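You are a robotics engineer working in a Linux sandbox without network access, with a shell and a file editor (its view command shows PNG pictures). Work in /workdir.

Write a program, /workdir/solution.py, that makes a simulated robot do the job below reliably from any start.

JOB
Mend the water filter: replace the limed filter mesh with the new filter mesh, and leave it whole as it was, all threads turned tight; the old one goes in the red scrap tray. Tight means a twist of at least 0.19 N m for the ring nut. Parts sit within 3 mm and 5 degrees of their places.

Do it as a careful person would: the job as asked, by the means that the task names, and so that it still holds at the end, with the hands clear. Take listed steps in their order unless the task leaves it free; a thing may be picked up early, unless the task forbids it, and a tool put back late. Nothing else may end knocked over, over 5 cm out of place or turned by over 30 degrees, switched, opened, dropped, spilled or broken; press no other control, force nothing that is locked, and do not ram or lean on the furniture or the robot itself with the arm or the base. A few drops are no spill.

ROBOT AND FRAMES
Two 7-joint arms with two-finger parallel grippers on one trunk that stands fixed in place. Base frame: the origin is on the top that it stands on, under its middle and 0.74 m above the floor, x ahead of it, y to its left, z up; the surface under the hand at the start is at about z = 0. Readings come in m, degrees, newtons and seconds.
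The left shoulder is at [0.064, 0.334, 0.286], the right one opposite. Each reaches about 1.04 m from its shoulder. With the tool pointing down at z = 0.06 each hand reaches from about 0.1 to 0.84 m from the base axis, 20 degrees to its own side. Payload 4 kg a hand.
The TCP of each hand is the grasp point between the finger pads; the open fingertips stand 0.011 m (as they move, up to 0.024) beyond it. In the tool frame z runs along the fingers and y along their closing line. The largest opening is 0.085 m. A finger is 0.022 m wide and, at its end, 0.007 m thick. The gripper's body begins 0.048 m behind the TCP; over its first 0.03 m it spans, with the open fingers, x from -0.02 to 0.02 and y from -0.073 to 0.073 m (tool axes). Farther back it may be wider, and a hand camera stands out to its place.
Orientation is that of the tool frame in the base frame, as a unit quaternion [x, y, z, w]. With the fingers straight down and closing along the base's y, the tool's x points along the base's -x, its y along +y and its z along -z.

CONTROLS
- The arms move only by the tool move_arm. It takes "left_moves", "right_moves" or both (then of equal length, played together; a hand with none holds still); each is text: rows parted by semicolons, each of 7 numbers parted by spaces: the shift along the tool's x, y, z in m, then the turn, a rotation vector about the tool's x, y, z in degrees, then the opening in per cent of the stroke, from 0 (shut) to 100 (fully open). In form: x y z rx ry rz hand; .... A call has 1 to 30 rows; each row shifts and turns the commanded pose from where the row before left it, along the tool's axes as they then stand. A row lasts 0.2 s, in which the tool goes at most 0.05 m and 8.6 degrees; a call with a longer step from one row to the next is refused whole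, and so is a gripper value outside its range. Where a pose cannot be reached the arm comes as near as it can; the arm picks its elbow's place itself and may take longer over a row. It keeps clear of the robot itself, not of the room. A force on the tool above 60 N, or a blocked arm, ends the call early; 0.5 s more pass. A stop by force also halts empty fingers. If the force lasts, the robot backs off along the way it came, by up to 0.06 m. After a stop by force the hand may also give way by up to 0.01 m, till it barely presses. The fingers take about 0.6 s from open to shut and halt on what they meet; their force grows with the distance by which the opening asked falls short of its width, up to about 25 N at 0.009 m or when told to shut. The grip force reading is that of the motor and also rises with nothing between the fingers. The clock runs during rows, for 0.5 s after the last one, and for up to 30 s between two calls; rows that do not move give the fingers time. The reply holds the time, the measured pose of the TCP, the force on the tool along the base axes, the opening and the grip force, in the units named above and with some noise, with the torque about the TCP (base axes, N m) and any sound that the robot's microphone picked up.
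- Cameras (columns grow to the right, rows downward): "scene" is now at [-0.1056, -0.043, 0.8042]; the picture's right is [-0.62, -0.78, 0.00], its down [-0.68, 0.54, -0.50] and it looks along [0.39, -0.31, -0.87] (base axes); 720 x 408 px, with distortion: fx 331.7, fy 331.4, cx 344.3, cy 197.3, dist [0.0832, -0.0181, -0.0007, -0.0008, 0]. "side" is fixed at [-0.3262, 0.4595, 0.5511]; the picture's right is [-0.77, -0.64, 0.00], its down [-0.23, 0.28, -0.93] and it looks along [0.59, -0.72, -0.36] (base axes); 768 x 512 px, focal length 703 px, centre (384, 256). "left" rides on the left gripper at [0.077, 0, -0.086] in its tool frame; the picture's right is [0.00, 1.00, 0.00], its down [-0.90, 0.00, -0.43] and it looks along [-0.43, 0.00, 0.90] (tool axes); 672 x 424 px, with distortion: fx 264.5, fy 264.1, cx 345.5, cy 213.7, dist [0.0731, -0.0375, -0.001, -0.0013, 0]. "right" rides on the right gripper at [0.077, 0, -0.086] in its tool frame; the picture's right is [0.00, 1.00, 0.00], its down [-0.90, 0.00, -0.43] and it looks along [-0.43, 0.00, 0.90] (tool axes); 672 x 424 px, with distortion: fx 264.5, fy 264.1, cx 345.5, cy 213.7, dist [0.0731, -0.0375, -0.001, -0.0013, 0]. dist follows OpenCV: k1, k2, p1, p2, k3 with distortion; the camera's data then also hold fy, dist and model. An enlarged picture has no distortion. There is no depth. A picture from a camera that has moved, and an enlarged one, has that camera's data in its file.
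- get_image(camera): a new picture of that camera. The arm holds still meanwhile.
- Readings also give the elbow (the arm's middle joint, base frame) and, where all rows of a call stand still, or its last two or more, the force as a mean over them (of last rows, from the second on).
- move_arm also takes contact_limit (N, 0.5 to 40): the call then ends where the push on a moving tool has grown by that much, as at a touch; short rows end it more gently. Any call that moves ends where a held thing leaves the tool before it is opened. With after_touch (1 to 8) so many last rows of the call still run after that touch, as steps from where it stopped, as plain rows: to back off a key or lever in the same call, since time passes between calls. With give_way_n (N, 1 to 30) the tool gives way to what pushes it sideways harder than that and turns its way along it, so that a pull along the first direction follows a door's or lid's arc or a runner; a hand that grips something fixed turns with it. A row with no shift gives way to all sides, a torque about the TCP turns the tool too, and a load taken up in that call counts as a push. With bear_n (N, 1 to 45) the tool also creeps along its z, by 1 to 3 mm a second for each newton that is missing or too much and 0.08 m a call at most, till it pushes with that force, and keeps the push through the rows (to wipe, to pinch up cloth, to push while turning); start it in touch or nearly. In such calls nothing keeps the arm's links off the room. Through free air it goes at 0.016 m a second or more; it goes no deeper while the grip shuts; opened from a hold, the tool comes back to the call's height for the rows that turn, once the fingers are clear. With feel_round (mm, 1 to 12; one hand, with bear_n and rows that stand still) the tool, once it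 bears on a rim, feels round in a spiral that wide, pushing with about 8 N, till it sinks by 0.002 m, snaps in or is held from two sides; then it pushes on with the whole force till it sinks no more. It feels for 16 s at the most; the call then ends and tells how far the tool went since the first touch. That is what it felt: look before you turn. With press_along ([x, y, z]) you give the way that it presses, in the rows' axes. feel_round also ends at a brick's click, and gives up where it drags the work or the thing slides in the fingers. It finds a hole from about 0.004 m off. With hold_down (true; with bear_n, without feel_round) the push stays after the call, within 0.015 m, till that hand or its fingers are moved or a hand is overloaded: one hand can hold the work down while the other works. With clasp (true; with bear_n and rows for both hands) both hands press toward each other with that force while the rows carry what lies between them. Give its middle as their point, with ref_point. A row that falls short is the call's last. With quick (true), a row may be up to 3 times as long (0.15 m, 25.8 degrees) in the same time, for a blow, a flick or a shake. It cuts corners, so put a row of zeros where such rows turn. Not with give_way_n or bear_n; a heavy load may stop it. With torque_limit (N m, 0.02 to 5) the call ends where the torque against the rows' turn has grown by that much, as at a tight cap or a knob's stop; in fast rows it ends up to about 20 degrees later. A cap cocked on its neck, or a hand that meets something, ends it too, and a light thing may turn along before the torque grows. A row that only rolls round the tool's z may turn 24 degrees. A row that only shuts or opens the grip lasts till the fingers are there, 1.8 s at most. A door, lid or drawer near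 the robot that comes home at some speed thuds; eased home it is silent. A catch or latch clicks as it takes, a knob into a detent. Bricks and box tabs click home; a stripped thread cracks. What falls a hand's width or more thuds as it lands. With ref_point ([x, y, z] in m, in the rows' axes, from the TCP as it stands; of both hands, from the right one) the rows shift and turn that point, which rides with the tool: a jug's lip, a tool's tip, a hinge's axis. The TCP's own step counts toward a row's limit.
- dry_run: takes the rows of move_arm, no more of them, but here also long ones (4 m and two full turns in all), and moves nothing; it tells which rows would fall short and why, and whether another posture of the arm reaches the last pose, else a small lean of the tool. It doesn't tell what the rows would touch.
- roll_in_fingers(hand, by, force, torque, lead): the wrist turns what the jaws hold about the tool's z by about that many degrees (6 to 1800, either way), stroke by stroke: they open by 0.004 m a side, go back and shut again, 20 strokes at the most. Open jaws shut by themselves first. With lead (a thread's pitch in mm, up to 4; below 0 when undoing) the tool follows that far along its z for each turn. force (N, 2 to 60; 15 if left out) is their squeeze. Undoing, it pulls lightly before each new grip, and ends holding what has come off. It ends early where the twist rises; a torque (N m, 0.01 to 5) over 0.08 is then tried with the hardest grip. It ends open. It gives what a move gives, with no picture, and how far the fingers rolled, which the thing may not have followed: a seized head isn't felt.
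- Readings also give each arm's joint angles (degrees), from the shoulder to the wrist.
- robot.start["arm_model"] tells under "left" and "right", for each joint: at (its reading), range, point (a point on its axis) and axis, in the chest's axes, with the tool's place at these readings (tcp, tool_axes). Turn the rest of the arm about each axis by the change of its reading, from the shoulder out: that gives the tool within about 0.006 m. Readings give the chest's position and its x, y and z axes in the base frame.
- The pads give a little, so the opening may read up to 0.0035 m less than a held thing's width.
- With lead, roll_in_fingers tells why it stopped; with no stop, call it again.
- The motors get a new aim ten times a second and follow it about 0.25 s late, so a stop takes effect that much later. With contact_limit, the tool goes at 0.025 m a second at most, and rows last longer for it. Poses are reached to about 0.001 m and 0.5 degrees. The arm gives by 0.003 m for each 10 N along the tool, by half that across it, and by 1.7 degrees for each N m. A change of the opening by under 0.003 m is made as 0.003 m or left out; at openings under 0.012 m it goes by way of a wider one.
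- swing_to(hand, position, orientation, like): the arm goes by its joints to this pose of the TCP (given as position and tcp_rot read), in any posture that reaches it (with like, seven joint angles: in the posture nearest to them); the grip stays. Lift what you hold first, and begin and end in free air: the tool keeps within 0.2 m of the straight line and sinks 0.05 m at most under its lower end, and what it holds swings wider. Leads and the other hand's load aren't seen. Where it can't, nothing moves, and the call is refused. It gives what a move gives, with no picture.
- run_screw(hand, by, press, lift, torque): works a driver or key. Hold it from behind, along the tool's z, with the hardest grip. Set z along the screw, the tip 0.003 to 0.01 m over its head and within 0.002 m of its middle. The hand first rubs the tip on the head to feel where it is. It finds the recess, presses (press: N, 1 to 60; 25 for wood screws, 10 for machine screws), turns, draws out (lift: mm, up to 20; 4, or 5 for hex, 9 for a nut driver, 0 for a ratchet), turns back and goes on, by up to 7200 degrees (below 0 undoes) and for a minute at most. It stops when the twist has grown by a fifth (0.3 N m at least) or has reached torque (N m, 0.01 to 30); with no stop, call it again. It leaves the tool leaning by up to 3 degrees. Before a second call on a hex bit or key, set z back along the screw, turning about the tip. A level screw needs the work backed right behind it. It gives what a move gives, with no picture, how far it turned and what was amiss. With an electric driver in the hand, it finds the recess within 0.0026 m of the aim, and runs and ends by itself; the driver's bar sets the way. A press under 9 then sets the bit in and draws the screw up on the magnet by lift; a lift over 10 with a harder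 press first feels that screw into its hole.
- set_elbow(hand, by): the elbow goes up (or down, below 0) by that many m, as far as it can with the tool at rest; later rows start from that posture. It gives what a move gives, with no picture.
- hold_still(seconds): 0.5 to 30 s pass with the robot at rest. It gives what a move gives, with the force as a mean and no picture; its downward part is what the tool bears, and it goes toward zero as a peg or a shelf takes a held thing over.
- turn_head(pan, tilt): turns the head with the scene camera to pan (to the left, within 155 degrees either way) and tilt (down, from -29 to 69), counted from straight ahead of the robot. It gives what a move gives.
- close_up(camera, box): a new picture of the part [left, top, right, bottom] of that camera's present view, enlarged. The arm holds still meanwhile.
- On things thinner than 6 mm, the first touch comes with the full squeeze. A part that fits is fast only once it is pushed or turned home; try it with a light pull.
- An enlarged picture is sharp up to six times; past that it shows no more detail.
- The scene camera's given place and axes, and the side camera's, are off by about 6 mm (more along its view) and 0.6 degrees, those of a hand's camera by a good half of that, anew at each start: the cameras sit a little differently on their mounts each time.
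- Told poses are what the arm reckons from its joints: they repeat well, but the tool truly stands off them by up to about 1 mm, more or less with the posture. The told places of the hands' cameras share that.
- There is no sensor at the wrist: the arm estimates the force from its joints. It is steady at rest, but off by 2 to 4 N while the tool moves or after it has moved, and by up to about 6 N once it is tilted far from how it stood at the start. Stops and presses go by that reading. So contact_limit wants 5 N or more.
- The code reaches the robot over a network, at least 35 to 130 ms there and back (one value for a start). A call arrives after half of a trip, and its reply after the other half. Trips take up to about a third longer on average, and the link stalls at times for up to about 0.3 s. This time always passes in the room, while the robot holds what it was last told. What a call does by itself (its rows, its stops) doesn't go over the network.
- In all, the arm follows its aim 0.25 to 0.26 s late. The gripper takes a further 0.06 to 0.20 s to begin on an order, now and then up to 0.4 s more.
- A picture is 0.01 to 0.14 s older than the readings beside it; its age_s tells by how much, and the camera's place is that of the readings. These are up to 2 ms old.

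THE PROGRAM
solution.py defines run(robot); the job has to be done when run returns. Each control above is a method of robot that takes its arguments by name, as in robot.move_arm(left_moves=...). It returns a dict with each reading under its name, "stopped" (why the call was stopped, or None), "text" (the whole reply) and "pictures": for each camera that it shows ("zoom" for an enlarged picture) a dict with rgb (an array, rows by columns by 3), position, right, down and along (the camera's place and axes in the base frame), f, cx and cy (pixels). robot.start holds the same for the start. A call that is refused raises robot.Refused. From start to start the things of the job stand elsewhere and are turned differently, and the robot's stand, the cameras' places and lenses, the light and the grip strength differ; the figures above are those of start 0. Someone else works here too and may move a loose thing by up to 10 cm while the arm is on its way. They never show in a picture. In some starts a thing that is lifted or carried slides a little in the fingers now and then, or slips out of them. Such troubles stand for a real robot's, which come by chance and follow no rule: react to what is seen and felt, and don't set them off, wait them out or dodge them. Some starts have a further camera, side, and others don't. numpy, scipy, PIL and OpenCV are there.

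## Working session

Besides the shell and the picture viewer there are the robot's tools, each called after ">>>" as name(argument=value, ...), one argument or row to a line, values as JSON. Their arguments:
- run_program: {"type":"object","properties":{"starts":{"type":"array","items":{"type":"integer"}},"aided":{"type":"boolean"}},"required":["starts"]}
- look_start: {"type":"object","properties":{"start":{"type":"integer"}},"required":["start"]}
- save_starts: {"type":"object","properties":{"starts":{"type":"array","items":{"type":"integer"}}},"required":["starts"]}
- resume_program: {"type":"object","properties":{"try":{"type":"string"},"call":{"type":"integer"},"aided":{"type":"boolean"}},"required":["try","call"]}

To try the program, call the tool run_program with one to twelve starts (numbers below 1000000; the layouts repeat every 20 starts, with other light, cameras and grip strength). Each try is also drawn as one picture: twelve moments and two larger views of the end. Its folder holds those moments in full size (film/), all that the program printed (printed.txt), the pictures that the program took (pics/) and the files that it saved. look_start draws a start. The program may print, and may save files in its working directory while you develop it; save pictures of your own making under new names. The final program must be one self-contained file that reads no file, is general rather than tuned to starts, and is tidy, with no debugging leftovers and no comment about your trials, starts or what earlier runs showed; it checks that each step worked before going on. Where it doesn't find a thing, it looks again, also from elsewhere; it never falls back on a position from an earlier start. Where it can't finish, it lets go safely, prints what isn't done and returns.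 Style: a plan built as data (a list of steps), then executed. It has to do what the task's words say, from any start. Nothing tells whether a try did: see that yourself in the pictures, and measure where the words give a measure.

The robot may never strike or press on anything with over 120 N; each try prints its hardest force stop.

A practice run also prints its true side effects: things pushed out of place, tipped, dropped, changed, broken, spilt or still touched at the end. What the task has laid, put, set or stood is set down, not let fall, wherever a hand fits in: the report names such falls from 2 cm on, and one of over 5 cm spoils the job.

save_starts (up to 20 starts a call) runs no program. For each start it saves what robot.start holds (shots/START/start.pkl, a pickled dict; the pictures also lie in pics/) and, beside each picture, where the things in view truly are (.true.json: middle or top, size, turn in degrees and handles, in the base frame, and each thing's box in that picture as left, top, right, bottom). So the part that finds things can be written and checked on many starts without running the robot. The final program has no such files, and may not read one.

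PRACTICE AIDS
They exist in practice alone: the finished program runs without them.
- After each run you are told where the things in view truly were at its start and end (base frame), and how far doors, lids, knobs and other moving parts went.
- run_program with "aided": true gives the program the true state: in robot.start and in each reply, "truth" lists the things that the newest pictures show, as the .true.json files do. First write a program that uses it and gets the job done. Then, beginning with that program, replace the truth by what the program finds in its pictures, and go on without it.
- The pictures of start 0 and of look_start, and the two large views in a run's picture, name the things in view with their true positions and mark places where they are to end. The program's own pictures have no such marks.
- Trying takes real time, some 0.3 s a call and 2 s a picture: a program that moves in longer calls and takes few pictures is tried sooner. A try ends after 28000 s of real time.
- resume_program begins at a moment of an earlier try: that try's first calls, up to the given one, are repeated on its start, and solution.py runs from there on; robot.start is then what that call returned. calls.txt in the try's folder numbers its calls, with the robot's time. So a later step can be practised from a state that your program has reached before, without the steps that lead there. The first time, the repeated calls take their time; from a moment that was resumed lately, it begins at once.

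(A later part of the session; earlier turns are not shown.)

```bash
cd /workdir && cat src/55_things.py src/10_head.py
```

```text
# ---------------------------------------------------------------------------- what is where

SEATED = 0.004          # a part seen this near to its seat is on it; one that has caught stands much higher


def poses_at(points, headings, tilts):
    """Every pose made of one of these points, headings and tilts."""
    return np.array([(*point, heading, tilt) for point in np.atleast_2d(points) for heading in headings for tilt in tilts])


def grasps(part, place, tilts, headings=HEADINGS):
    """Poses that take a part by the end that is toward the hand, with the closing line square to its axis."""
    if abs(place.axis[2]) < 0.98:
        headings = np.unique(bearing(place.axis) + 180.0 * (np.round((np.array(headings) - bearing(place.axis)) / 180.0) % 2))
    poses = poses_at(part.middle(place), headings, tilts)
    toward_hand = np.clip(-2.0 * axes_of(poses)[..., 2] @ place.axis, -1.0, 1.0)[:, None] * place.axis
    # A flat part is held nearer to the fingertips, and these stay above what it rests on.
    held_at = min(part.grip, part.height - 0.0065)
    poses = drawn_back(shifted(poses, (held_at - part.height / 2) * toward_hand), part.grip - held_at)
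    tilt = np.radians(poses[:, 4])
    least = part.lowest(place)[2] + 0.002 + part.fingertips * np.cos(tilt) + 0.011 * np.abs(np.sin(tilt))
    poses[:, 2] = np.maximum(poses[:, 2], least)
    return poses


def righting_grasps(part, place):
    """Grasps from which tilting the hand the other way brings a part a quarter turn nearer to upright."""
    poses = grasps(part, place, (50.0, -40.0))
    leans = part.lean(place.axis @ axes_of(poses))
    return poses if place.axis[2] < -0.5 else poses[np.abs(leans) < 60.0]


class Hold:
    """A part in the fingers; its place there, and how far off the camera sees it, are in the tool frame."""

    def __init__(self, arm, part, place):
        self.arm, self.part, self.inside, self.bias = arm, part, None, np.zeros(3)
        self.note(place)

    def note(self, place):
        """Keep where the part is; between flat pads it is central, and square to their closing line."""
        if self.part.reversible and place.axis @ self.arm.axes[:, 2] > 0:
            place = Place(place.at(self.part.height), -place.axis)
        flat = self.arm.axes * (1.0, 0.0, 1.0)
        self.inside = Place(flat.T @ (place.foot - self.arm.position), unit(flat.T @ place.axis))

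    def place_at(self, point, axes):
        return Place(point + axes @ self.inside.foot, axes @ self.inside.axis)

    @property
    def place(self):
        return self.place_at(self.arm.position, self.arm.axes)

    @property
    def lowest(self):
        return self.part.lowest(self.place)

    @property
    def lean(self):
        return self.part.lean(self.inside.axis)

    @property
    def pitches(self):
        """The angles from upright at which the hand can bring the part to rest, the least first."""
        side = 90.0 + np.degrees(self.part.droop)
        return [pitch for pitch in (0.0, side, -side, 180.0) if abs(wrap(self.lean + pitch)) < 65.0]

    @property
    def firm(self):
        return self.part.width - 0.007 < self.arm.width < 2 * self.part.radius + 0.004

    @property
    def balls(self):
        """Balls of the tool frame that fill the part."""
        balls, across = fill(self.part.radius, self.part.height), np.array([0.0, 1.0, 0.0])
        turned = balls[:, :3] @ [np.cross(across, self.inside.axis), across, self.inside.axis]
        return with_radius(self.inside.foot + turned, balls[:, 3])

    def poses(self, point, headings, pitch=0.0):
        """The hand's poses that rest the part on a point, at this angle from upright."""
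        poses = poses_at(point, headings, [wrap(self.lean + pitch)])
        return shifted(poses, -np.array([self.part.lowest(self.place_at(0.0, axes)) for axes in axes_of(poses)]))


class Bench:
    """Where the filter, the tray and the loose parts are."""

    def __init__(self, filter_xy, tray_points, new_mesh_xy):
        self.filter, self.lengthwise = filter_xy, 0.0
        self.places = {NUT: standing(filter_xy, NUT_TIGHT_Z), BOWL: standing(filter_xy, BOWL.seat),
                       OLD_MESH: standing(filter_xy, OLD_MESH.seat), NEW_MESH: standing(new_mesh_xy)}
        self.tray = self.tray_block = None
        self.move_tray(tray_points)

    def move_filter(self, xy):
        for place in filter(self.on_filter, self.places.values()):
            place.foot[:2] += xy - self.filter
        self.filter = np.array(xy)

    def move_tray(self, points):
        middle, (length, width), heading = cv2.minAreaRect(points[:, :2].astype(np.float32))
        self.tray, self.tray_block = np.array(middle), (*middle, heading, length / 2, width / 2, 0.0, TRAY_RIM)

    def on_filter(self, place):
        return place.upright and 0.033 < place.foot[2] < 0.06 and np.linalg.norm(place.foot[:2] - self.filter) < 0.008

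    def seated(self, part):
        place = self.places.get(part)
        return place is not None and self.on_filter(place) and place.foot[2] - part.seat < SEATED

    def in_tray(self, point):
        return block_gaps(np.append(point[:2], 0.0), self.tray_block) == 0.0

    def floor(self, point):
        return TRAY_FLOOR if self.in_tray(point) else 0.0

    def aloft(self, part):
        """Whether a part is higher up than the bench or the tray would bear it."""
        return part.lowest(self.places[part])[2] > TRAY_FLOOR + 0.008

    def head_blocks(self):
        return [(*self.filter, self.lengthwise, *sizes) for sizes in HEAD_BLOCKS]

    def rim_blocks(self):
        _, _, heading, length, width, _, _ = self.tray_block
        sides = zip(heading + np.arange(0.0, 360.0, 90.0), [length, width] * 2, [width, length] * 2)
        return [(*self.tray + out * level(turn)[:2], turn, 0.0, half, 0.003, TRAY_RIM) for turn, out, half in sides]

    def part_blocks(self, but=None):
        return [part.block(place) for part, place in self.places.items() if part is not but]

    def blocks(self, work=None, leeway=0.0):
        """The known things as blocks, cut back by a leeway, but for those at a point where the hand has work."""
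        blocks = self.head_blocks() + self.part_blocks()
        if work is not None:
            blocks = [block for block in blocks if np.linalg.norm(block[:2] - work[:2]) > 0.012]
        blocks += self.rim_blocks() if work is not None and self.in_tray(work) else [self.tray_block]
        return np.array(blocks) - (0, 0, 0, 0, 0, leeway, leeway)

    # what pictures show

    def see_seal(self, picture):
        """Take the filter's axis from its red seal, if that shows."""
        seal = Sight(picture, SEAL_SHAPE).fit(standing(self.filter, SEAL_Z), 0.0015, shifts=np.eye(3)[:2])
        if seal.match > SURE and np.linalg.norm(seal.place.foot[:2] - self.filter) < 0.006:
            self.move_filter(seal.place.foot[:2])

    def see_hose_tails(self, picture):
        """Take the way that the filter head lies from the brass tails at both of its ends."""
        headings = np.arange(0.0, 360.0, 2.0)
        points = np.append(self.filter, HOSE_TAIL_Z) + np.linspace(0.05, 0.076, 12)[:, None, None] * level(headings)
        brass = np.clip(sample(hue(picture.logs(2.0), "brass"), picture.project(points)), 0.0, 1.5).mean(axis=0)
        self.lengthwise = headings[ndimage.gaussian_filter1d(brass.reshape(2, -1).sum(axis=0), 2.0, mode="wrap").argmax()]

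    def see_on_filter(self, picture, part, z):
        """The fit of a part that sits on the filter at about this height."""
        sight, start = Sight(picture, part.shape), standing(self.filter, z)
        fit = sight.fit(start, 0.0015)
        if fit.match < SURE or np.linalg.norm((fit.place.foot - start.foot) * (1, 1, 0.4)) > 0.004:
            return Fit()
        low = part.seat - fit.place.foot[2]
        return sight.raised(fit, low) if part is not NUT and abs(low) < SEATED else fit

    def see_at_rest(self, picture, part, near, reach, likely=UP):
        """The fit of a part that rests on the bench or in the tray, or leans on something, within reach of a point."""
        fits, others = [], self.head_blocks() + self.part_blocks(but=part)
        shapes = (STANDING_BOWL_SHAPE, STANDING_BOWL_SHAPE, LYING_BOWL_SHAPE) if part is BOWL else repeat(part.shape)
        for axes, shape in zip(part.rests, shapes):
            sight = Sight(picture, shape)
            fit = sight.on_level(part, near * (1, 1, 0), reach, axes, others)
            if not fit or not beside(part.middle(fit.place), others):
                continue
            gap = block_gaps(part.middle(fit.place) * (1, 1, 0), others + self.rim_blocks())
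            may_lean = gap < max(part.radius, part.height / 2)
            if may_lean:
                fit = max(fit, sight.fit(fit.place, 0.004, turns=np.eye(3)), key=match_of)
            # Its depth is better known from what it rests on than from its size in the picture.
            sunk = self.floor(part.middle(fit.place)) - part.lowest(fit.place)[2]
            if abs(sunk) < 0.1 * (picture.origin[2] - part.middle(fit.place)[2]):
                fit.weight += 0.02 * (fit.place.axis @ likely)
                fits.append(fit if may_lean and sunk < 0.0 else sight.raised(fit, sunk))
        return strongest(fits)

    def see_caught(self, picture, part):
        """The fit of a part that has caught on the filter, however it lies there."""
        return Sight(picture, part.shape).anyhow(part, np.append(self.filter, 0.0), HEAD_RADIUS, np.arange(0.03, 0.13, 0.018))

    def see_tray(self, picture):
        """Take the tray's outline from a picture taken over it; tell whether it shows."""
        red = cv2.morphologyEx((hue(picture.logs(1.0), "red") > 0.6).astype(np.uint8), cv2.MORPH_OPEN, disc(4))
        if not red.any():
            return False
        points = picture.on_level(np.argwhere(red)[::5, ::-1].astype(float), TRAY_RIM / 2)
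        points = points[(np.linalg.norm(points[:, :2] - self.tray, axis=-1) < 0.22)
                        & (np.linalg.norm(points[:, :2] - self.filter, axis=-1) > 0.06)]
        if len(points) < 200:
            return False
        self.move_tray(points[np.linalg.norm(points - np.median(points, axis=0), axis=-1) < 0.16])
        return True
"""Mend the water filter: ring nut, bowl and limed mesh come off; the new mesh, bowl and nut go on.

Lengths are in metres and angles in degrees, in the base frame. A hand's pose is
[x, y, z, heading, tilt]: the heading is the compass direction of the camera side of the hand,
and the tilt leans the fingers toward it, about their closing line.
"""
from contextlib import suppress
from dataclasses import dataclass, replace
from itertools import islice, product, repeat

import cv2
import numpy as np
from scipy import ndimage, optimize
from scipy.spatial.transform import Rotation

UP = np.array([0.0, 0.0, 1.0])
HEADINGS = np.arange(0.0, 360.0, 15.0)
STROKE = 0.085


class Trouble(Exception):
    """A step cannot be finished."""


class Setback(Exception):
    """Something did not go as meant: the step begins anew from how things now stand."""


# ---------------------------------------------------------------------------- the parts

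@dataclass(frozen=True)
class Shape:
    """What a camera sees of a round thing.

    A ring is (radius, height, end, outer): it shows whole from beyond its end (1 the top, -1 the
    foot), and an outer one also shows on the side toward the camera. A wall is (radius, from, to).
    """
    colour: str
    rings: tuple
    walls: tuple = ()
    paint: tuple = ()   # rings that lie on faces of its colour
    clear: bool = False

    @property
    def middle(self):
        return max(ring[1] for ring in self.rings) / 2


def mesh_shape(colour):
    return Shape(colour,
                 rings=((0.0125, 0.0534, 1, 1), (0.0077, 0.054, 1, 0), (0.0125, 0.046, 0, 1),
                        (0.0125, 0.0006, -1, 1), (0.0077, 0.0, -1, 0), (0.0125, 0.008, 0, 1)),
                 walls=((0.0125, 0.0, 0.008), (0.0116, 0.008, 0.046), (0.0125, 0.046, 0.054)),
                 paint=((0.01, 0.054, 1, 0), (0.0125, 0.05, 0, 1), (0.01, 0.0, -1, 0), (0.0125, 0.004, 0, 1)))


NUT_SHAPE = Shape("blue",
                  rings=((0.0282, 0.017, 1, 1), (0.0195, 0.017, 1, 0), (0.0185, 0.016, 1, 0), (0.0282, 0.0, -1, 1),
                         (0.0245, 0.0, -1, 0), (0.0236, 0.001, -1, 0), (0.0184, 0.013, -1, 0)),
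                  paint=((0.0235, 0.017, 1, 0), (0.028, 0.008, 0, 1), (0.026, 0.0, -1, 0)))
BOWL_SHAPE = Shape("", clear=True,
                   rings=((0.015, 0.066, 1, 1), (0.018, 0.063, 1, 1), (0.0225, 0.009, 0, 1), (0.018, 0.009, 0, 1)),
                   walls=((0.018, 0.009, 0.063),))
# Off the filter the bowl has the colour of what it rests on; lying, it shows its skirt and lengthwise streaks.
STANDING_BOWL_SHAPE = replace(BOWL_SHAPE, colour="backdrop",
                              paint=tuple((0.016, height, 0, 1) for height in (0.002, 0.022, 0.044, 0.064)))
LYING_BOWL_SHAPE = replace(STANDING_BOWL_SHAPE,
                           rings=BOWL_SHAPE.rings[:3] + ((0.0175, 0.0, -1, 1),),
                           walls=tuple((radius, 0.009, 0.063) for radius in (0.018, 0.012, 0.004)))
SEAL_SHAPE = Shape("red", rings=((0.0185, 0.0, 1, 0), (0.0215, 0.0, 1, 0)), paint=((0.02, 0.0, 1, 0),))
RING_POINTS = 36


@dataclass(frozen=True)
class Part:
    name: str
    shape: Shape
    height: float
    radius: float       # at its widest
    width: float        # where the fingers take it
    grip: float         # height of the grasp point above its foot
    seat: float         # height of its foot when it is put on the filter head
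    over: float         # height of what it must be lifted over there
    reversible: bool = False

    @property
    def opening(self):
        return min(self.width + 0.035, STROKE)

    @property
    def fingertips(self):
        """How far beyond the grasp point the fingers end when they hold it."""
        return 0.024 - 0.013 * (self.width / STROKE) ** 2.5

    @property
    def droop(self):
        """The slope of its axis when it lies on its side."""
        return (self.radius - self.width / 2) / self.height

    @property
    def rests(self):
        """The ways its axis can point when it is at rest: standing, on its top, on its side."""
        lying = unit(level(HEADINGS) - self.droop * UP)
        return [UP[None], lying[HEADINGS < 180.0]] if self.reversible else [UP[None], -UP[None], lying]

    def depth(self, axis):
        """How far it reaches below its middle when its axis points this way."""
        aside, rise = np.linalg.norm(axis[..., :2], axis=-1), axis[..., 2] * self.height / 2
        return np.maximum(self.radius * aside + rise, self.width / 2 * aside - rise)

    def middle(self, place):
        return place.at(self.height / 2)

    def lowest(self, place):
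        """Its lowest level, as a point under its middle."""
        return self.middle(place) - self.depth(place.axis) * UP

    def block(self, place):
        """The block that it fills."""
        x, y, z = self.middle(place)
        length = np.linalg.norm(place.axis[:2]) * max(self.height / 2 - 0.6 * self.radius, 0.0)
        return x, y, bearing(place.axis), length, 0.0, self.radius, z + self.depth(-place.axis)

    def lean(self, axis):
        """The hand's tilt at which it is upright, given its axis in the tool frame."""
        lean = np.degrees(np.arctan2(axis[..., 0], -axis[..., 2]))
        return wrap(2 * lean) / 2 if self.reversible else lean


NUT = Part("ring nut", NUT_SHAPE, 0.017, 0.029, 0.058, 0.0235, 0.0495, 0.112)
BOWL = Part("filter bowl", BOWL_SHAPE, 0.066, 0.0225, 0.036, 0.046, 0.046, 0.097)
OLD_MESH = Part("limed filter mesh", mesh_shape("beige"), 0.054, 0.0125, 0.025, 0.045, 0.043, 0.055, reversible=True)
NEW_MESH = Part("new filter mesh", mesh_shape("green"), 0.054, 0.0125, 0.025, 0.045, 0.043, 0.055, reversible=True)

NUT_TIGHT_Z = 0.043     # foot of the ring nut when it is screwed home
NUT_PITCH_MM = 3.0
NUT_TORQUE = 0.4        # N m, well above the 0.19 asked for
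HEAD_RADIUS, SEAL_Z, HOSE_TAIL_Z = 0.08, 0.052, 0.025
TRAY_RIM, TRAY_FLOOR = 0.035, 0.004
# Half length, half width, rounding and height of the nest's plate and corners, and of the head's tails, body and spigot.
HEAD_BLOCKS = ((0.06, 0.049, 0.0, 0.008), (0.056, 0.038, 0.0, 0.022), (0.072, 0.0, 0.009, 0.034),
               (0.045, 0.028, 0.0, 0.04), (0.0, 0.0, 0.023, 0.055))


@dataclass
class Place:
    """Where a part is: the middle of its foot, and the direction from there to its top."""
    foot: np.ndarray
    axis: np.ndarray

    def at(self, height):
        return self.foot + height * self.axis

    @property
    def upright(self):
        return self.axis[2] > 0.98


def standing(xy, z=0.0):
    return Place(np.array([xy[0], xy[1], z], float), UP)


# ---------------------------------------------------------------------------- geometry

def unit(v):
    return v / np.linalg.norm(v, axis=-1, keepdims=True)


def wrap(angle):
    return (angle + 180.0) % 360.0 - 180.0


def level(heading):
    """The level unit vector of a compass direction."""
    a = np.radians(heading)
    return np.stack([np.cos(a), np.sin(a), np.zeros_like(a)], -1)


def bearing(v):
    return np.degrees(np.arctan2(v[..., 1], v[..., 0]))


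def axes_of(pose):
    """The tool's x, y and z, as the columns of a matrix, for one pose or many."""
    ahead, tilt = level(pose[..., 3]), np.radians(pose[..., 4:5])
    x = np.cos(tilt) * ahead + np.sin(tilt) * UP
    z = np.sin(tilt) * ahead - np.cos(tilt) * UP
    return np.stack([x, np.cross(z, x), z], -1)


def shifted(pose, by):
    return pose + np.concatenate([by, np.zeros(np.shape(by)[:-1] + (2,))], -1)


def drawn_back(pose, by):
    """The pose moved back along the fingers."""
    return shifted(pose, -by * axes_of(pose)[..., 2])


def string_of_balls(start, end, count):
    steps = np.linspace(0.0, 1.0, count)[:, None]
    return np.asarray(start)[..., None, :] * (1 - steps) + np.asarray(end)[..., None, :] * steps
```

```bash
cd /workdir && cat src/50_eye.py src/25_outline.py src/20_picture.py
```

```text
# ---------------------------------------------------------------------------- the hands' cameras

class Eye:
    """The camera of one hand."""

    def __init__(self, arm):
        self.arm, self.mount = arm, np.zeros(6)
        self.lens = arm.link.robot.start["pictures"][arm.side]
        self.offset = arm.axes.T @ (self.lens["position"] - arm.position)
        self.ways = {name: arm.axes.T @ self.lens[name] for name in ("right", "down", "along")}

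    def placed(self, data):
        """A picture whose camera is placed by the arm's readings, so that seeing and moving agree."""
        return Picture({**data, "position": self.arm.position + self.arm.axes @ self.offset}, self.mount)

    def wide(self):
        return self.placed(self.arm.link.call("get_image", camera=self.arm.side)["pictures"][self.arm.side])

    def close(self, centre, radius):
        """An enlarged picture of what lies round a point."""
        whole = self.placed({**self.lens, **{name: self.arm.axes @ way for name, way in self.ways.items()}})
        return self.placed(self.arm.link.enlarged(self.arm.side, whole, centre, radius))

    def calibrate(self, sightings, height):
        """Learn the camera's error from sightings (picture, point) of one point at about this height."""
        told = [(point - picture.origin) @ picture.axes for picture, point in sightings]

        def misfit(guess):
            terms = [guess[:3] / 0.004, guess[3:6] / np.radians(0.4), [(guess[8] - height) / 0.0005]]
            for (picture, _), seen in zip(sightings, told):
                picture.remount(guess[:6])
                miss = (guess[6:] - picture.origin) @ picture.axes - seen
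                depth = (miss @ unit(seen)) * unit(seen)
                terms.append((miss - depth) / 0.0003 + depth / (0.015 * np.linalg.norm(seen)))
            return np.concatenate(terms)

        start = np.concatenate([self.mount, np.mean([point for _, point in sightings], axis=0)])
        answer = optimize.least_squares(misfit, start, x_scale=0.001, loss="soft_l1")
        self.mount = answer.x[:6]
        return answer.x[6:], np.sqrt(np.mean(answer.fun ** 2))


# ---------------------------------------------------------------------------- outlines of round parts

CHANCE = 0.15           # an outline matches this well on anything
FAINT = 0.29            # this well, it may be the part
SURE = 0.36             # this well, it is the part that was expected there
PLAIN = 0.5             # this well, it is the part wherever it is


@dataclass
class Fit:
    """An outline laid on a picture: how well it matches, and that weighted by how much of it shows."""
    place: Place = None
    match: float = 0.0
    weight: float = -1.0

    def __bool__(self):
        return bool(self.match > FAINT)


def match_of(fit):
    return fit.match


def strongest(fits):
    return max(fits, key=lambda fit: fit.weight, default=Fit())


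class Sight:
    """A picture made ready for laying the outline of a part on it."""

    def __init__(self, picture, shape):
        self.picture, self.shape = picture, shape
        logs = picture.logs(1.0)
        gy, gx = np.gradient(logs, axis=(0, 1))
        # An edge's direction is kept as twice its angle, so that it is the same from either side.
        turn = ((gx + 1j * gy) ** 2).sum(axis=-1)
        strength = np.sqrt(np.abs(turn)).astype(np.float32)
        across = np.dstack([np.cos(np.angle(turn) / 2), np.sin(np.angle(turn) / 2)])
        grid = np.dstack(np.meshgrid(*map(np.arange, picture.size)))
        crest = (strength >= sample(strength, grid + across)) & (strength >= sample(strength, grid - across))
        turn *= crest / (np.abs(turn) + (3.0 * np.median(strength)) ** 2 + 1e-9)
        self.edges = np.dstack([turn.real, turn.imag]).astype(np.float32)
        self.paint = np.clip(2.0 * hue(logs, shape.colour) - 0.4, 0.0, 1.0) if shape.paint else None
        if shape.paint and shape.clear:
            self.paint *= np.clip(cv2.GaussianBlur(np.abs(turn), (0, 0), 4.0) / 0.06 - 1.0, 0.0, 1.0)
        self.blurred = {}

    def trace(self, feet, axes, rings, walls=()):
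        """Pixels along rings and walls of parts at many places, their directions, and which of them show."""
        view = self.picture.origin - feet
        above = np.sum(view * axes, -1, keepdims=True)
        aside = np.linalg.norm(view - above * axes, axis=-1, keepdims=True) + 1e-9
        front = (view - above * axes) / aside
        radius, height, end, outer = np.repeat(np.array(rings, float), RING_POINTS, axis=0).T
        angle = np.tile(np.arange(0.5, RING_POINTS) * 2 * np.pi / RING_POINTS, (len(feet), len(rings)))
        shows = (end * (above - height) > 0) | (outer * (aside * np.cos(angle) - radius) > 0) | self.shape.clear
        for wall_radius, low, high in walls:
            heights = np.repeat(np.arange(low + 0.0015, high, 0.003), 2)
            graze = np.arccos(np.minimum(wall_radius / aside, 1.0)) * (-1) ** np.arange(len(heights))
            radius, height = np.append(radius, np.full(len(heights), wall_radius)), np.append(height, heights)
            angle, shows = np.hstack([angle, graze]), np.hstack([shows, graze != 0])
        cos, sin = np.cos(angle)[..., None], np.sin(angle)[..., None]
        front, side, axes = front[:, None], np.cross(axes, front)[:, None], axes[:, None]
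        points = feet[:, None] + height[:, None] * axes + radius[:, None] * (cos * front + sin * side)
        onward = cos * side - sin * front
        onward[:, len(rings) * RING_POINTS:] = axes
        pixels = self.picture.project(points)
        return pixels, self.picture.project(points + 1e-4 * onward) - pixels, shows

    def match(self, feet, axes, blur):
        """How well edges and colour bear out a part at each of many places, from 0 to 1, and the weights."""
        if blur not in self.blurred:
            self.blurred[blur] = cv2.GaussianBlur(self.edges, (0, 0), blur) * 2.5 * blur
        pixels, onward, shows = self.trace(feet, axes, self.shape.rings, self.shape.walls)
        normal = -(unit(onward + 1e-12) @ [1.0, 1j]) ** 2
        field = sample(self.blurred[blur], pixels)
        agree = np.tanh(field[..., 0] * normal.real + field[..., 1] * normal.imag) / np.tanh(1.0)
        score = np.sum(agree * shows * self.picture.shows(pixels), -1) / np.maximum(shows.sum(-1), 1)
        share = shows.mean(-1)
        if self.paint is not None:
            pixels, _, shows = self.trace(feet, axes, self.shape.paint)
            painted = np.sum(sample(self.paint, pixels) * shows * self.picture.shows(pixels), -1) / np.maximum(shows.sum(-1), 1)
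            score = np.maximum(score, 0.0) * np.minimum(painted + 0.4, 1.0) * np.minimum(4.0 * painted, 1.0)
        return score, (score - CHANCE) * share

    def moved(self, feet, axes, steps, shifts, turns):
        """Places shifted along these ways and turned about their middles, by steps counted in metres."""
        middle = self.shape.middle
        turned = Rotation.from_rotvec(steps[:, len(shifts):] @ np.reshape(turns, (-1, 3)) / 0.025).apply(axes)
        return feet + middle * (axes - turned) + steps[:, :len(shifts)] @ shifts, turned

    def fit(self, place, reach, shifts=np.eye(3), turns=()):
        """Shift and turn the outline from a place till it fits best."""
        random = np.random.default_rng(0)
        best = np.zeros(len(shifts) + len(turns))
        spread = np.eye(len(best)) * reach ** 2
        widest = np.clip(0.4 * reach / self.picture.pixel_size(place.at(self.shape.middle)), 1.2, 6.0)
        for blur in np.repeat(np.geomspace(widest, 1.2, 3), (6, 5, 9)):
            steps = random.standard_normal((60, len(best))) @ np.linalg.cholesky(spread).T
            steps = np.vstack([steps, -steps])
            _, weights = self.match(*self.moved(place.foot, place.axis, best + steps, shifts, turns), blur)
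            good = steps[np.argsort(-weights)[:15]]
            best = best + good.mean(axis=0)
            spread = 0.45 * spread + 0.55 * good.T @ good / len(good)
        feet, axes = self.moved(place.foot, place.axis, best[None], shifts, turns)
        return Fit(Place(feet[0], axes[0]), *np.ravel(self.match(feet, axes, 1.2)))

    def best(self, middles, axes, step, turns):
        """The best fit from the likeliest of many places, which lie a step apart."""
        pixels = self.picture.project(middles)
        worth = self.picture.shows(pixels) & ((middles - self.picture.origin) @ self.picture.axes[:, 2] > 0.04)
        if worth.any():
            cell = np.median([self.picture.pixel_size(middle) for middle in middles[worth][::50]])
            signs = np.linalg.norm(cv2.GaussianBlur(self.edges, (0, 0), 2), axis=-1) > 0.08 if self.paint is None else self.paint > 0.5
            worth &= sample(ndimage.distance_transform_edt(~signs), pixels) * cell < 0.025
        if not worth.any():
            return Fit()
        feet, axes = middles[worth] - self.shape.middle * axes[worth], axes[worth]
        random, (wide, narrow) = np.random.default_rng(0), np.clip(np.array([0.4, 0.2]) * step / cell, 1.2, 6.0)
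        scores = self.weights(feet, axes, wide)
        # The likeliest places are each tried a little way round, before the few best are fitted in full.
        for count, reach, blur in ((160, 0.4, wide), (60, 0.2, narrow)):
            kept = np.argsort(-scores)[:count]
            steps = random.normal(0.0, reach * step, (30 * len(kept), 3 + len(turns)))
            feet, axes = self.moved(np.repeat(feet[kept], 30, axis=0), np.repeat(axes[kept], 30, axis=0), steps, np.eye(3), turns)
            scores = self.weights(feet, axes, blur)
            kept = scores.reshape(-1, 30).argmax(axis=1) + np.arange(0, len(scores), 30)
            feet, axes, scores = feet[kept], axes[kept], scores[kept]
        fits = []
        while len(fits) < 3 and scores.max() > -1.0:
            k = scores.argmax()
            fits.append(self.fit(Place(feet[k], axes[k]), 0.4 * step, turns=turns))
            scores[np.linalg.norm(feet - feet[k], axis=-1) < step] = -1.0
        return strongest(fits)

    def weights(self, feet, axes, blur):
        return np.concatenate([self.match(feet[k:k + 2000], axes[k:k + 2000], blur)[1] for k in range(0, len(feet), 2000)])

    def raised(self, fit, by):
        """A fit moved along the line of sight till it is so much higher."""
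        ray = fit.place.at(self.shape.middle) - self.picture.origin
        return Fit(Place(fit.place.foot + ray * by / ray[2], fit.place.axis), fit.match, fit.weight)

    def on_level(self, part, near, reach, axes=UP[None], blocks=()):
        """Look for a part that rests on the level of a point, within reach of it and beside these blocks."""
        lying = abs(axes[0, 2]) < 0.9
        step = 0.004 if lying else 0.003
        points = near + round_patch(reach, step)
        points = points[beside(points, blocks)]
        axes, points = np.tile(axes, (len(points), 1)), np.repeat(points, len(axes), axis=0)
        return self.best(points + part.depth(axes)[:, None] * UP, axes, step, turns=(UP,) if lying else ())

    def anyhow(self, part, near, reach, heights):
        """Look for a part that is turned any way, with its middle within reach of a point and at these heights."""
        rises = np.linspace(0.0 if part.reversible else -1.0, 1.0, 32 if part.reversible else 64)
        axes = np.sqrt(1 - rises[:, None] ** 2) * level(137.5 * np.arange(len(rises))) + rises[:, None] * UP
        points = np.vstack([near + z * UP + round_patch(reach, 0.006) for z in heights])
        return self.best(np.repeat(points, len(axes), axis=0), np.tile(axes, (len(points), 1)), 0.006, turns=np.eye(3))


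def round_patch(radius, step):
    offsets = np.arange(-radius, radius + step, step)
    return np.array([(x, y, 0.0) for x in offsets for y in offsets if np.hypot(x, y) <= radius])

# ---------------------------------------------------------------------------- pictures

class Picture:
    """A picture with its camera; mount is the camera's error: shift and turn, in its own axes."""

    def __init__(self, data, mount=np.zeros(6)):
        self.data = data
        self.rgb = np.asarray(data["rgb"], np.float32)
        self.size = np.array(self.rgb.shape[1::-1])
        self.focal = np.array([data["f"], data.get("fy", data["f"])])
        self.centre = np.array([data["cx"], data["cy"]])
        self.dist = np.array(data.get("dist", np.zeros(5)), float)
        self.remount(mount)

    def remount(self, mount):
        self.mount = mount
        told = np.column_stack([self.data["right"], self.data["down"], self.data["along"]])
        self.origin = self.data["position"] + told @ mount[:3]
        self.axes = told @ Rotation.from_rotvec(mount[3:]).as_matrix()

    def project(self, points):
        local = (points - self.origin) @ self.axes
        flat = local[..., :2] / np.maximum(local[..., 2:], 1e-3)
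        x, y = flat[..., 0], flat[..., 1]
        k1, k2, p1, p2, _ = self.dist
        r2 = np.minimum(x * x + y * y, 2.5)
        gain = 1 + r2 * (k1 + k2 * r2)
        bent = np.stack([x * gain + 2 * p1 * x * y + p2 * (r2 + 2 * x * x),
                         y * gain + 2 * p2 * x * y + p1 * (r2 + 2 * y * y)], -1)
        return self.centre - 0.5 + self.focal * bent

    def on_level(self, pixels, z):
        """The points at height z that these pixels show."""
        flat = (np.reshape(pixels, (-1, 1, 2)) + 0.5 - self.centre) / self.focal
        flat = cv2.undistortPoints(flat.astype(np.float64), np.eye(3), self.dist)[:, 0]
        rays = np.column_stack([flat, np.ones(len(flat))]) @ self.axes.T
        points = self.origin + rays * ((z - self.origin[2]) / np.minimum(rays[:, 2:], -1e-3))
        return points.reshape(np.shape(pixels)[:-1] + (3,))

    def pixel_size(self, point):
        """How many metres a pixel spans at this point."""
        return float((point - self.origin) @ self.axes[:, 2] / self.focal[0])

    def shows(self, pixels):
        return np.all((pixels >= 1) & (pixels <= self.size - 2), axis=-1)

    def cover(self, balls, margin=0.0):
        """A mask of the pixels that these balls hide."""
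        mask = np.zeros(self.rgb.shape[:2], np.uint8)
        shell = unit(np.array([(x, y, z) for x in (-1, 0, 1) for y in (-1, 0, 1) for z in (-1, 0, 1) if x or y or z], float))
        for ball in balls:
            if (ball[:3] - self.origin) @ self.axes[:, 2] > ball[3] + margin + 0.01:
                pixels = self.project(ball[:3] + (1.05 * ball[3] + margin) * shell)
                cv2.fillConvexPoly(mask, cv2.convexHull(np.clip(pixels, -5000, 5000).round().astype(np.int32)), 1)
        return mask > 0

    def logs(self, blur):
        """The logarithms of red, green and blue: in them, light and colour cast are plain offsets."""
        return np.log(cv2.GaussianBlur(self.rgb, (0, 0), blur) + 10.0)


def sample(image, pixels):
    """The values of an image, of one channel or several, at pixels between its own."""
    flat = np.clip(pixels.reshape(-1, 2), -10, 10000).astype(np.float32)
    rows = np.vstack([flat, np.zeros((-len(flat) % 1024, 2), np.float32)]).reshape(-1, 1024, 2)
    values = cv2.remap(image.astype(np.float32, copy=False), rows, None, cv2.INTER_LINEAR, borderMode=cv2.BORDER_REPLICATE)
    return values.reshape((-1,) + image.shape[2:])[:len(flat)].reshape(pixels.shape[:-1] + image.shape[2:])


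def hue(logs, colour):
    """How strongly each pixel has the colour; the bench is near 0 and the colour itself near 1."""
    if colour == "backdrop":
        change = logs - np.median(logs, axis=(0, 1))
        shade = change.mean(axis=-1, keepdims=True)
        return 1.2 - np.hypot(np.linalg.norm(change - shade, axis=-1) / 0.25, shade[..., 0] / 0.9)
    red, green, blue = np.moveaxis(logs, -1, 0)
    return {"blue": lambda: (blue - 0.5 * (red + green) - 0.25) / 0.6,
            "green": lambda: (green - np.maximum(red, blue) + 0.12) / 0.65,
            "red": lambda: (red - np.maximum(green, blue) + 0.2) / 0.9,
            "brass": lambda: (np.minimum(red, green + 0.2) - blue + 0.3) / 0.75,
            "beige": lambda: 1.2 - np.hypot((red - green - 0.2) / 0.45, (green - blue - 0.39) / 0.27)}[colour]()


def disc(radius):
    return cv2.getStructuringElement(cv2.MORPH_ELLIPSE, (2 * int(radius) + 1,) * 2)


class BenchView:
    """A picture of the whole bench, sorted into bare bench, the robot, and things."""

    def __init__(self, picture, robot_balls):
        self.picture = picture
        self.robot = picture.cover(robot_balls, 0.012)
        logs = picture.logs(1.0)
        probes = picture.project(np.array([(x, y, 0.0) for x in np.linspace(0.0, 0.45, 19) for y in np.linspace(-0.3, 0.3, 25)]))
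        probes = probes[picture.shows(probes)]
        bench = np.median(sample(logs, probes), axis=0)
        self.logs = picture.logs(0.7) - bench + np.log([125.0, 155.0, 175.0])
        shade = (logs - bench).mean(axis=-1)
        tint = np.linalg.norm(logs - bench - shade[..., None], axis=-1)
        self.plain = (tint < 0.085) & (shade > -0.55) & (shade < 0.35)
        # Painted lines and small parts do not break the bench up.
        cell = picture.pixel_size(np.array([0.2, 0.0, 0.0]))
        solid = cv2.morphologyEx(self.plain.astype(np.uint8), cv2.MORPH_OPEN, disc(0.008 / cell))
        labels, _ = ndimage.label(cv2.morphologyEx(solid, cv2.MORPH_CLOSE, disc(0.018 / cell)))
        hits = np.bincount(labels[probes[:, 1].astype(int), probes[:, 0].astype(int)])
        hits[0] = 0
        self.bare = np.isin(labels, np.flatnonzero(hits > 0.05 * len(probes)))
        self.plain &= self.bare

    def patches(self, colour, z, areas, reach):
        """The points at height z of patches of a colour that have bench round them, the likeliest first."""
        labels, count = ndimage.label(cv2.morphologyEx((hue(self.logs, colour) > 0.5).astype(np.uint8), cv2.MORPH_CLOSE, disc(2)))
        found = []
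        for label in range(1, count + 1):
            pixels = np.argwhere(labels == label)[:, ::-1].astype(float)
            points = self.picture.on_level(pixels, z)
            middle = np.median(points, axis=0)
            area = len(pixels) * self.picture.pixel_size(middle) ** 2
            if not areas[0] < area < areas[1] or np.linalg.norm(middle[:2]) > 1.3:
                continue
            ring = self.picture.project(middle + reach * level(np.arange(0.0, 360.0, 10.0)))
            open_view = self.picture.shows(ring) & (sample(self.robot, ring) < 0.5)
            share = sample(self.bare, ring)[open_view].sum() / max(open_view.sum(), 6)
            if share > 0.4:
                found.append((share * np.sqrt(area), points))
        return [points for _, points in sorted(found, key=lambda item: -item[0])]

    def changes(self, earlier, known):
        """Points that differ from an earlier view of the same camera, away from these balls, the plainest first."""
        before = earlier.picture.logs(1.0)
        change = self.picture.logs(1.0) - before
        change = (change - np.median(change, axis=(0, 1))) * np.exp(before.mean(axis=-1, keepdims=True) / 2)
        change = cv2.GaussianBlur(np.linalg.norm(change, axis=-1), (0, 0), 2.0)
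        peaks = (change == cv2.dilate(change, disc(5))) & (change > 7.0 * np.median(change))
        peaks &= ~(self.robot | earlier.robot | self.picture.cover(known, 0.004))
        points = []
        for row, column in np.argwhere(peaks)[np.argsort(-change[peaks])]:
            point = self.picture.on_level(np.array([column, row], float), 0.02)
            if all(np.linalg.norm(point - other) > 0.035 for other in points):
                points.append(point)
        return points
```

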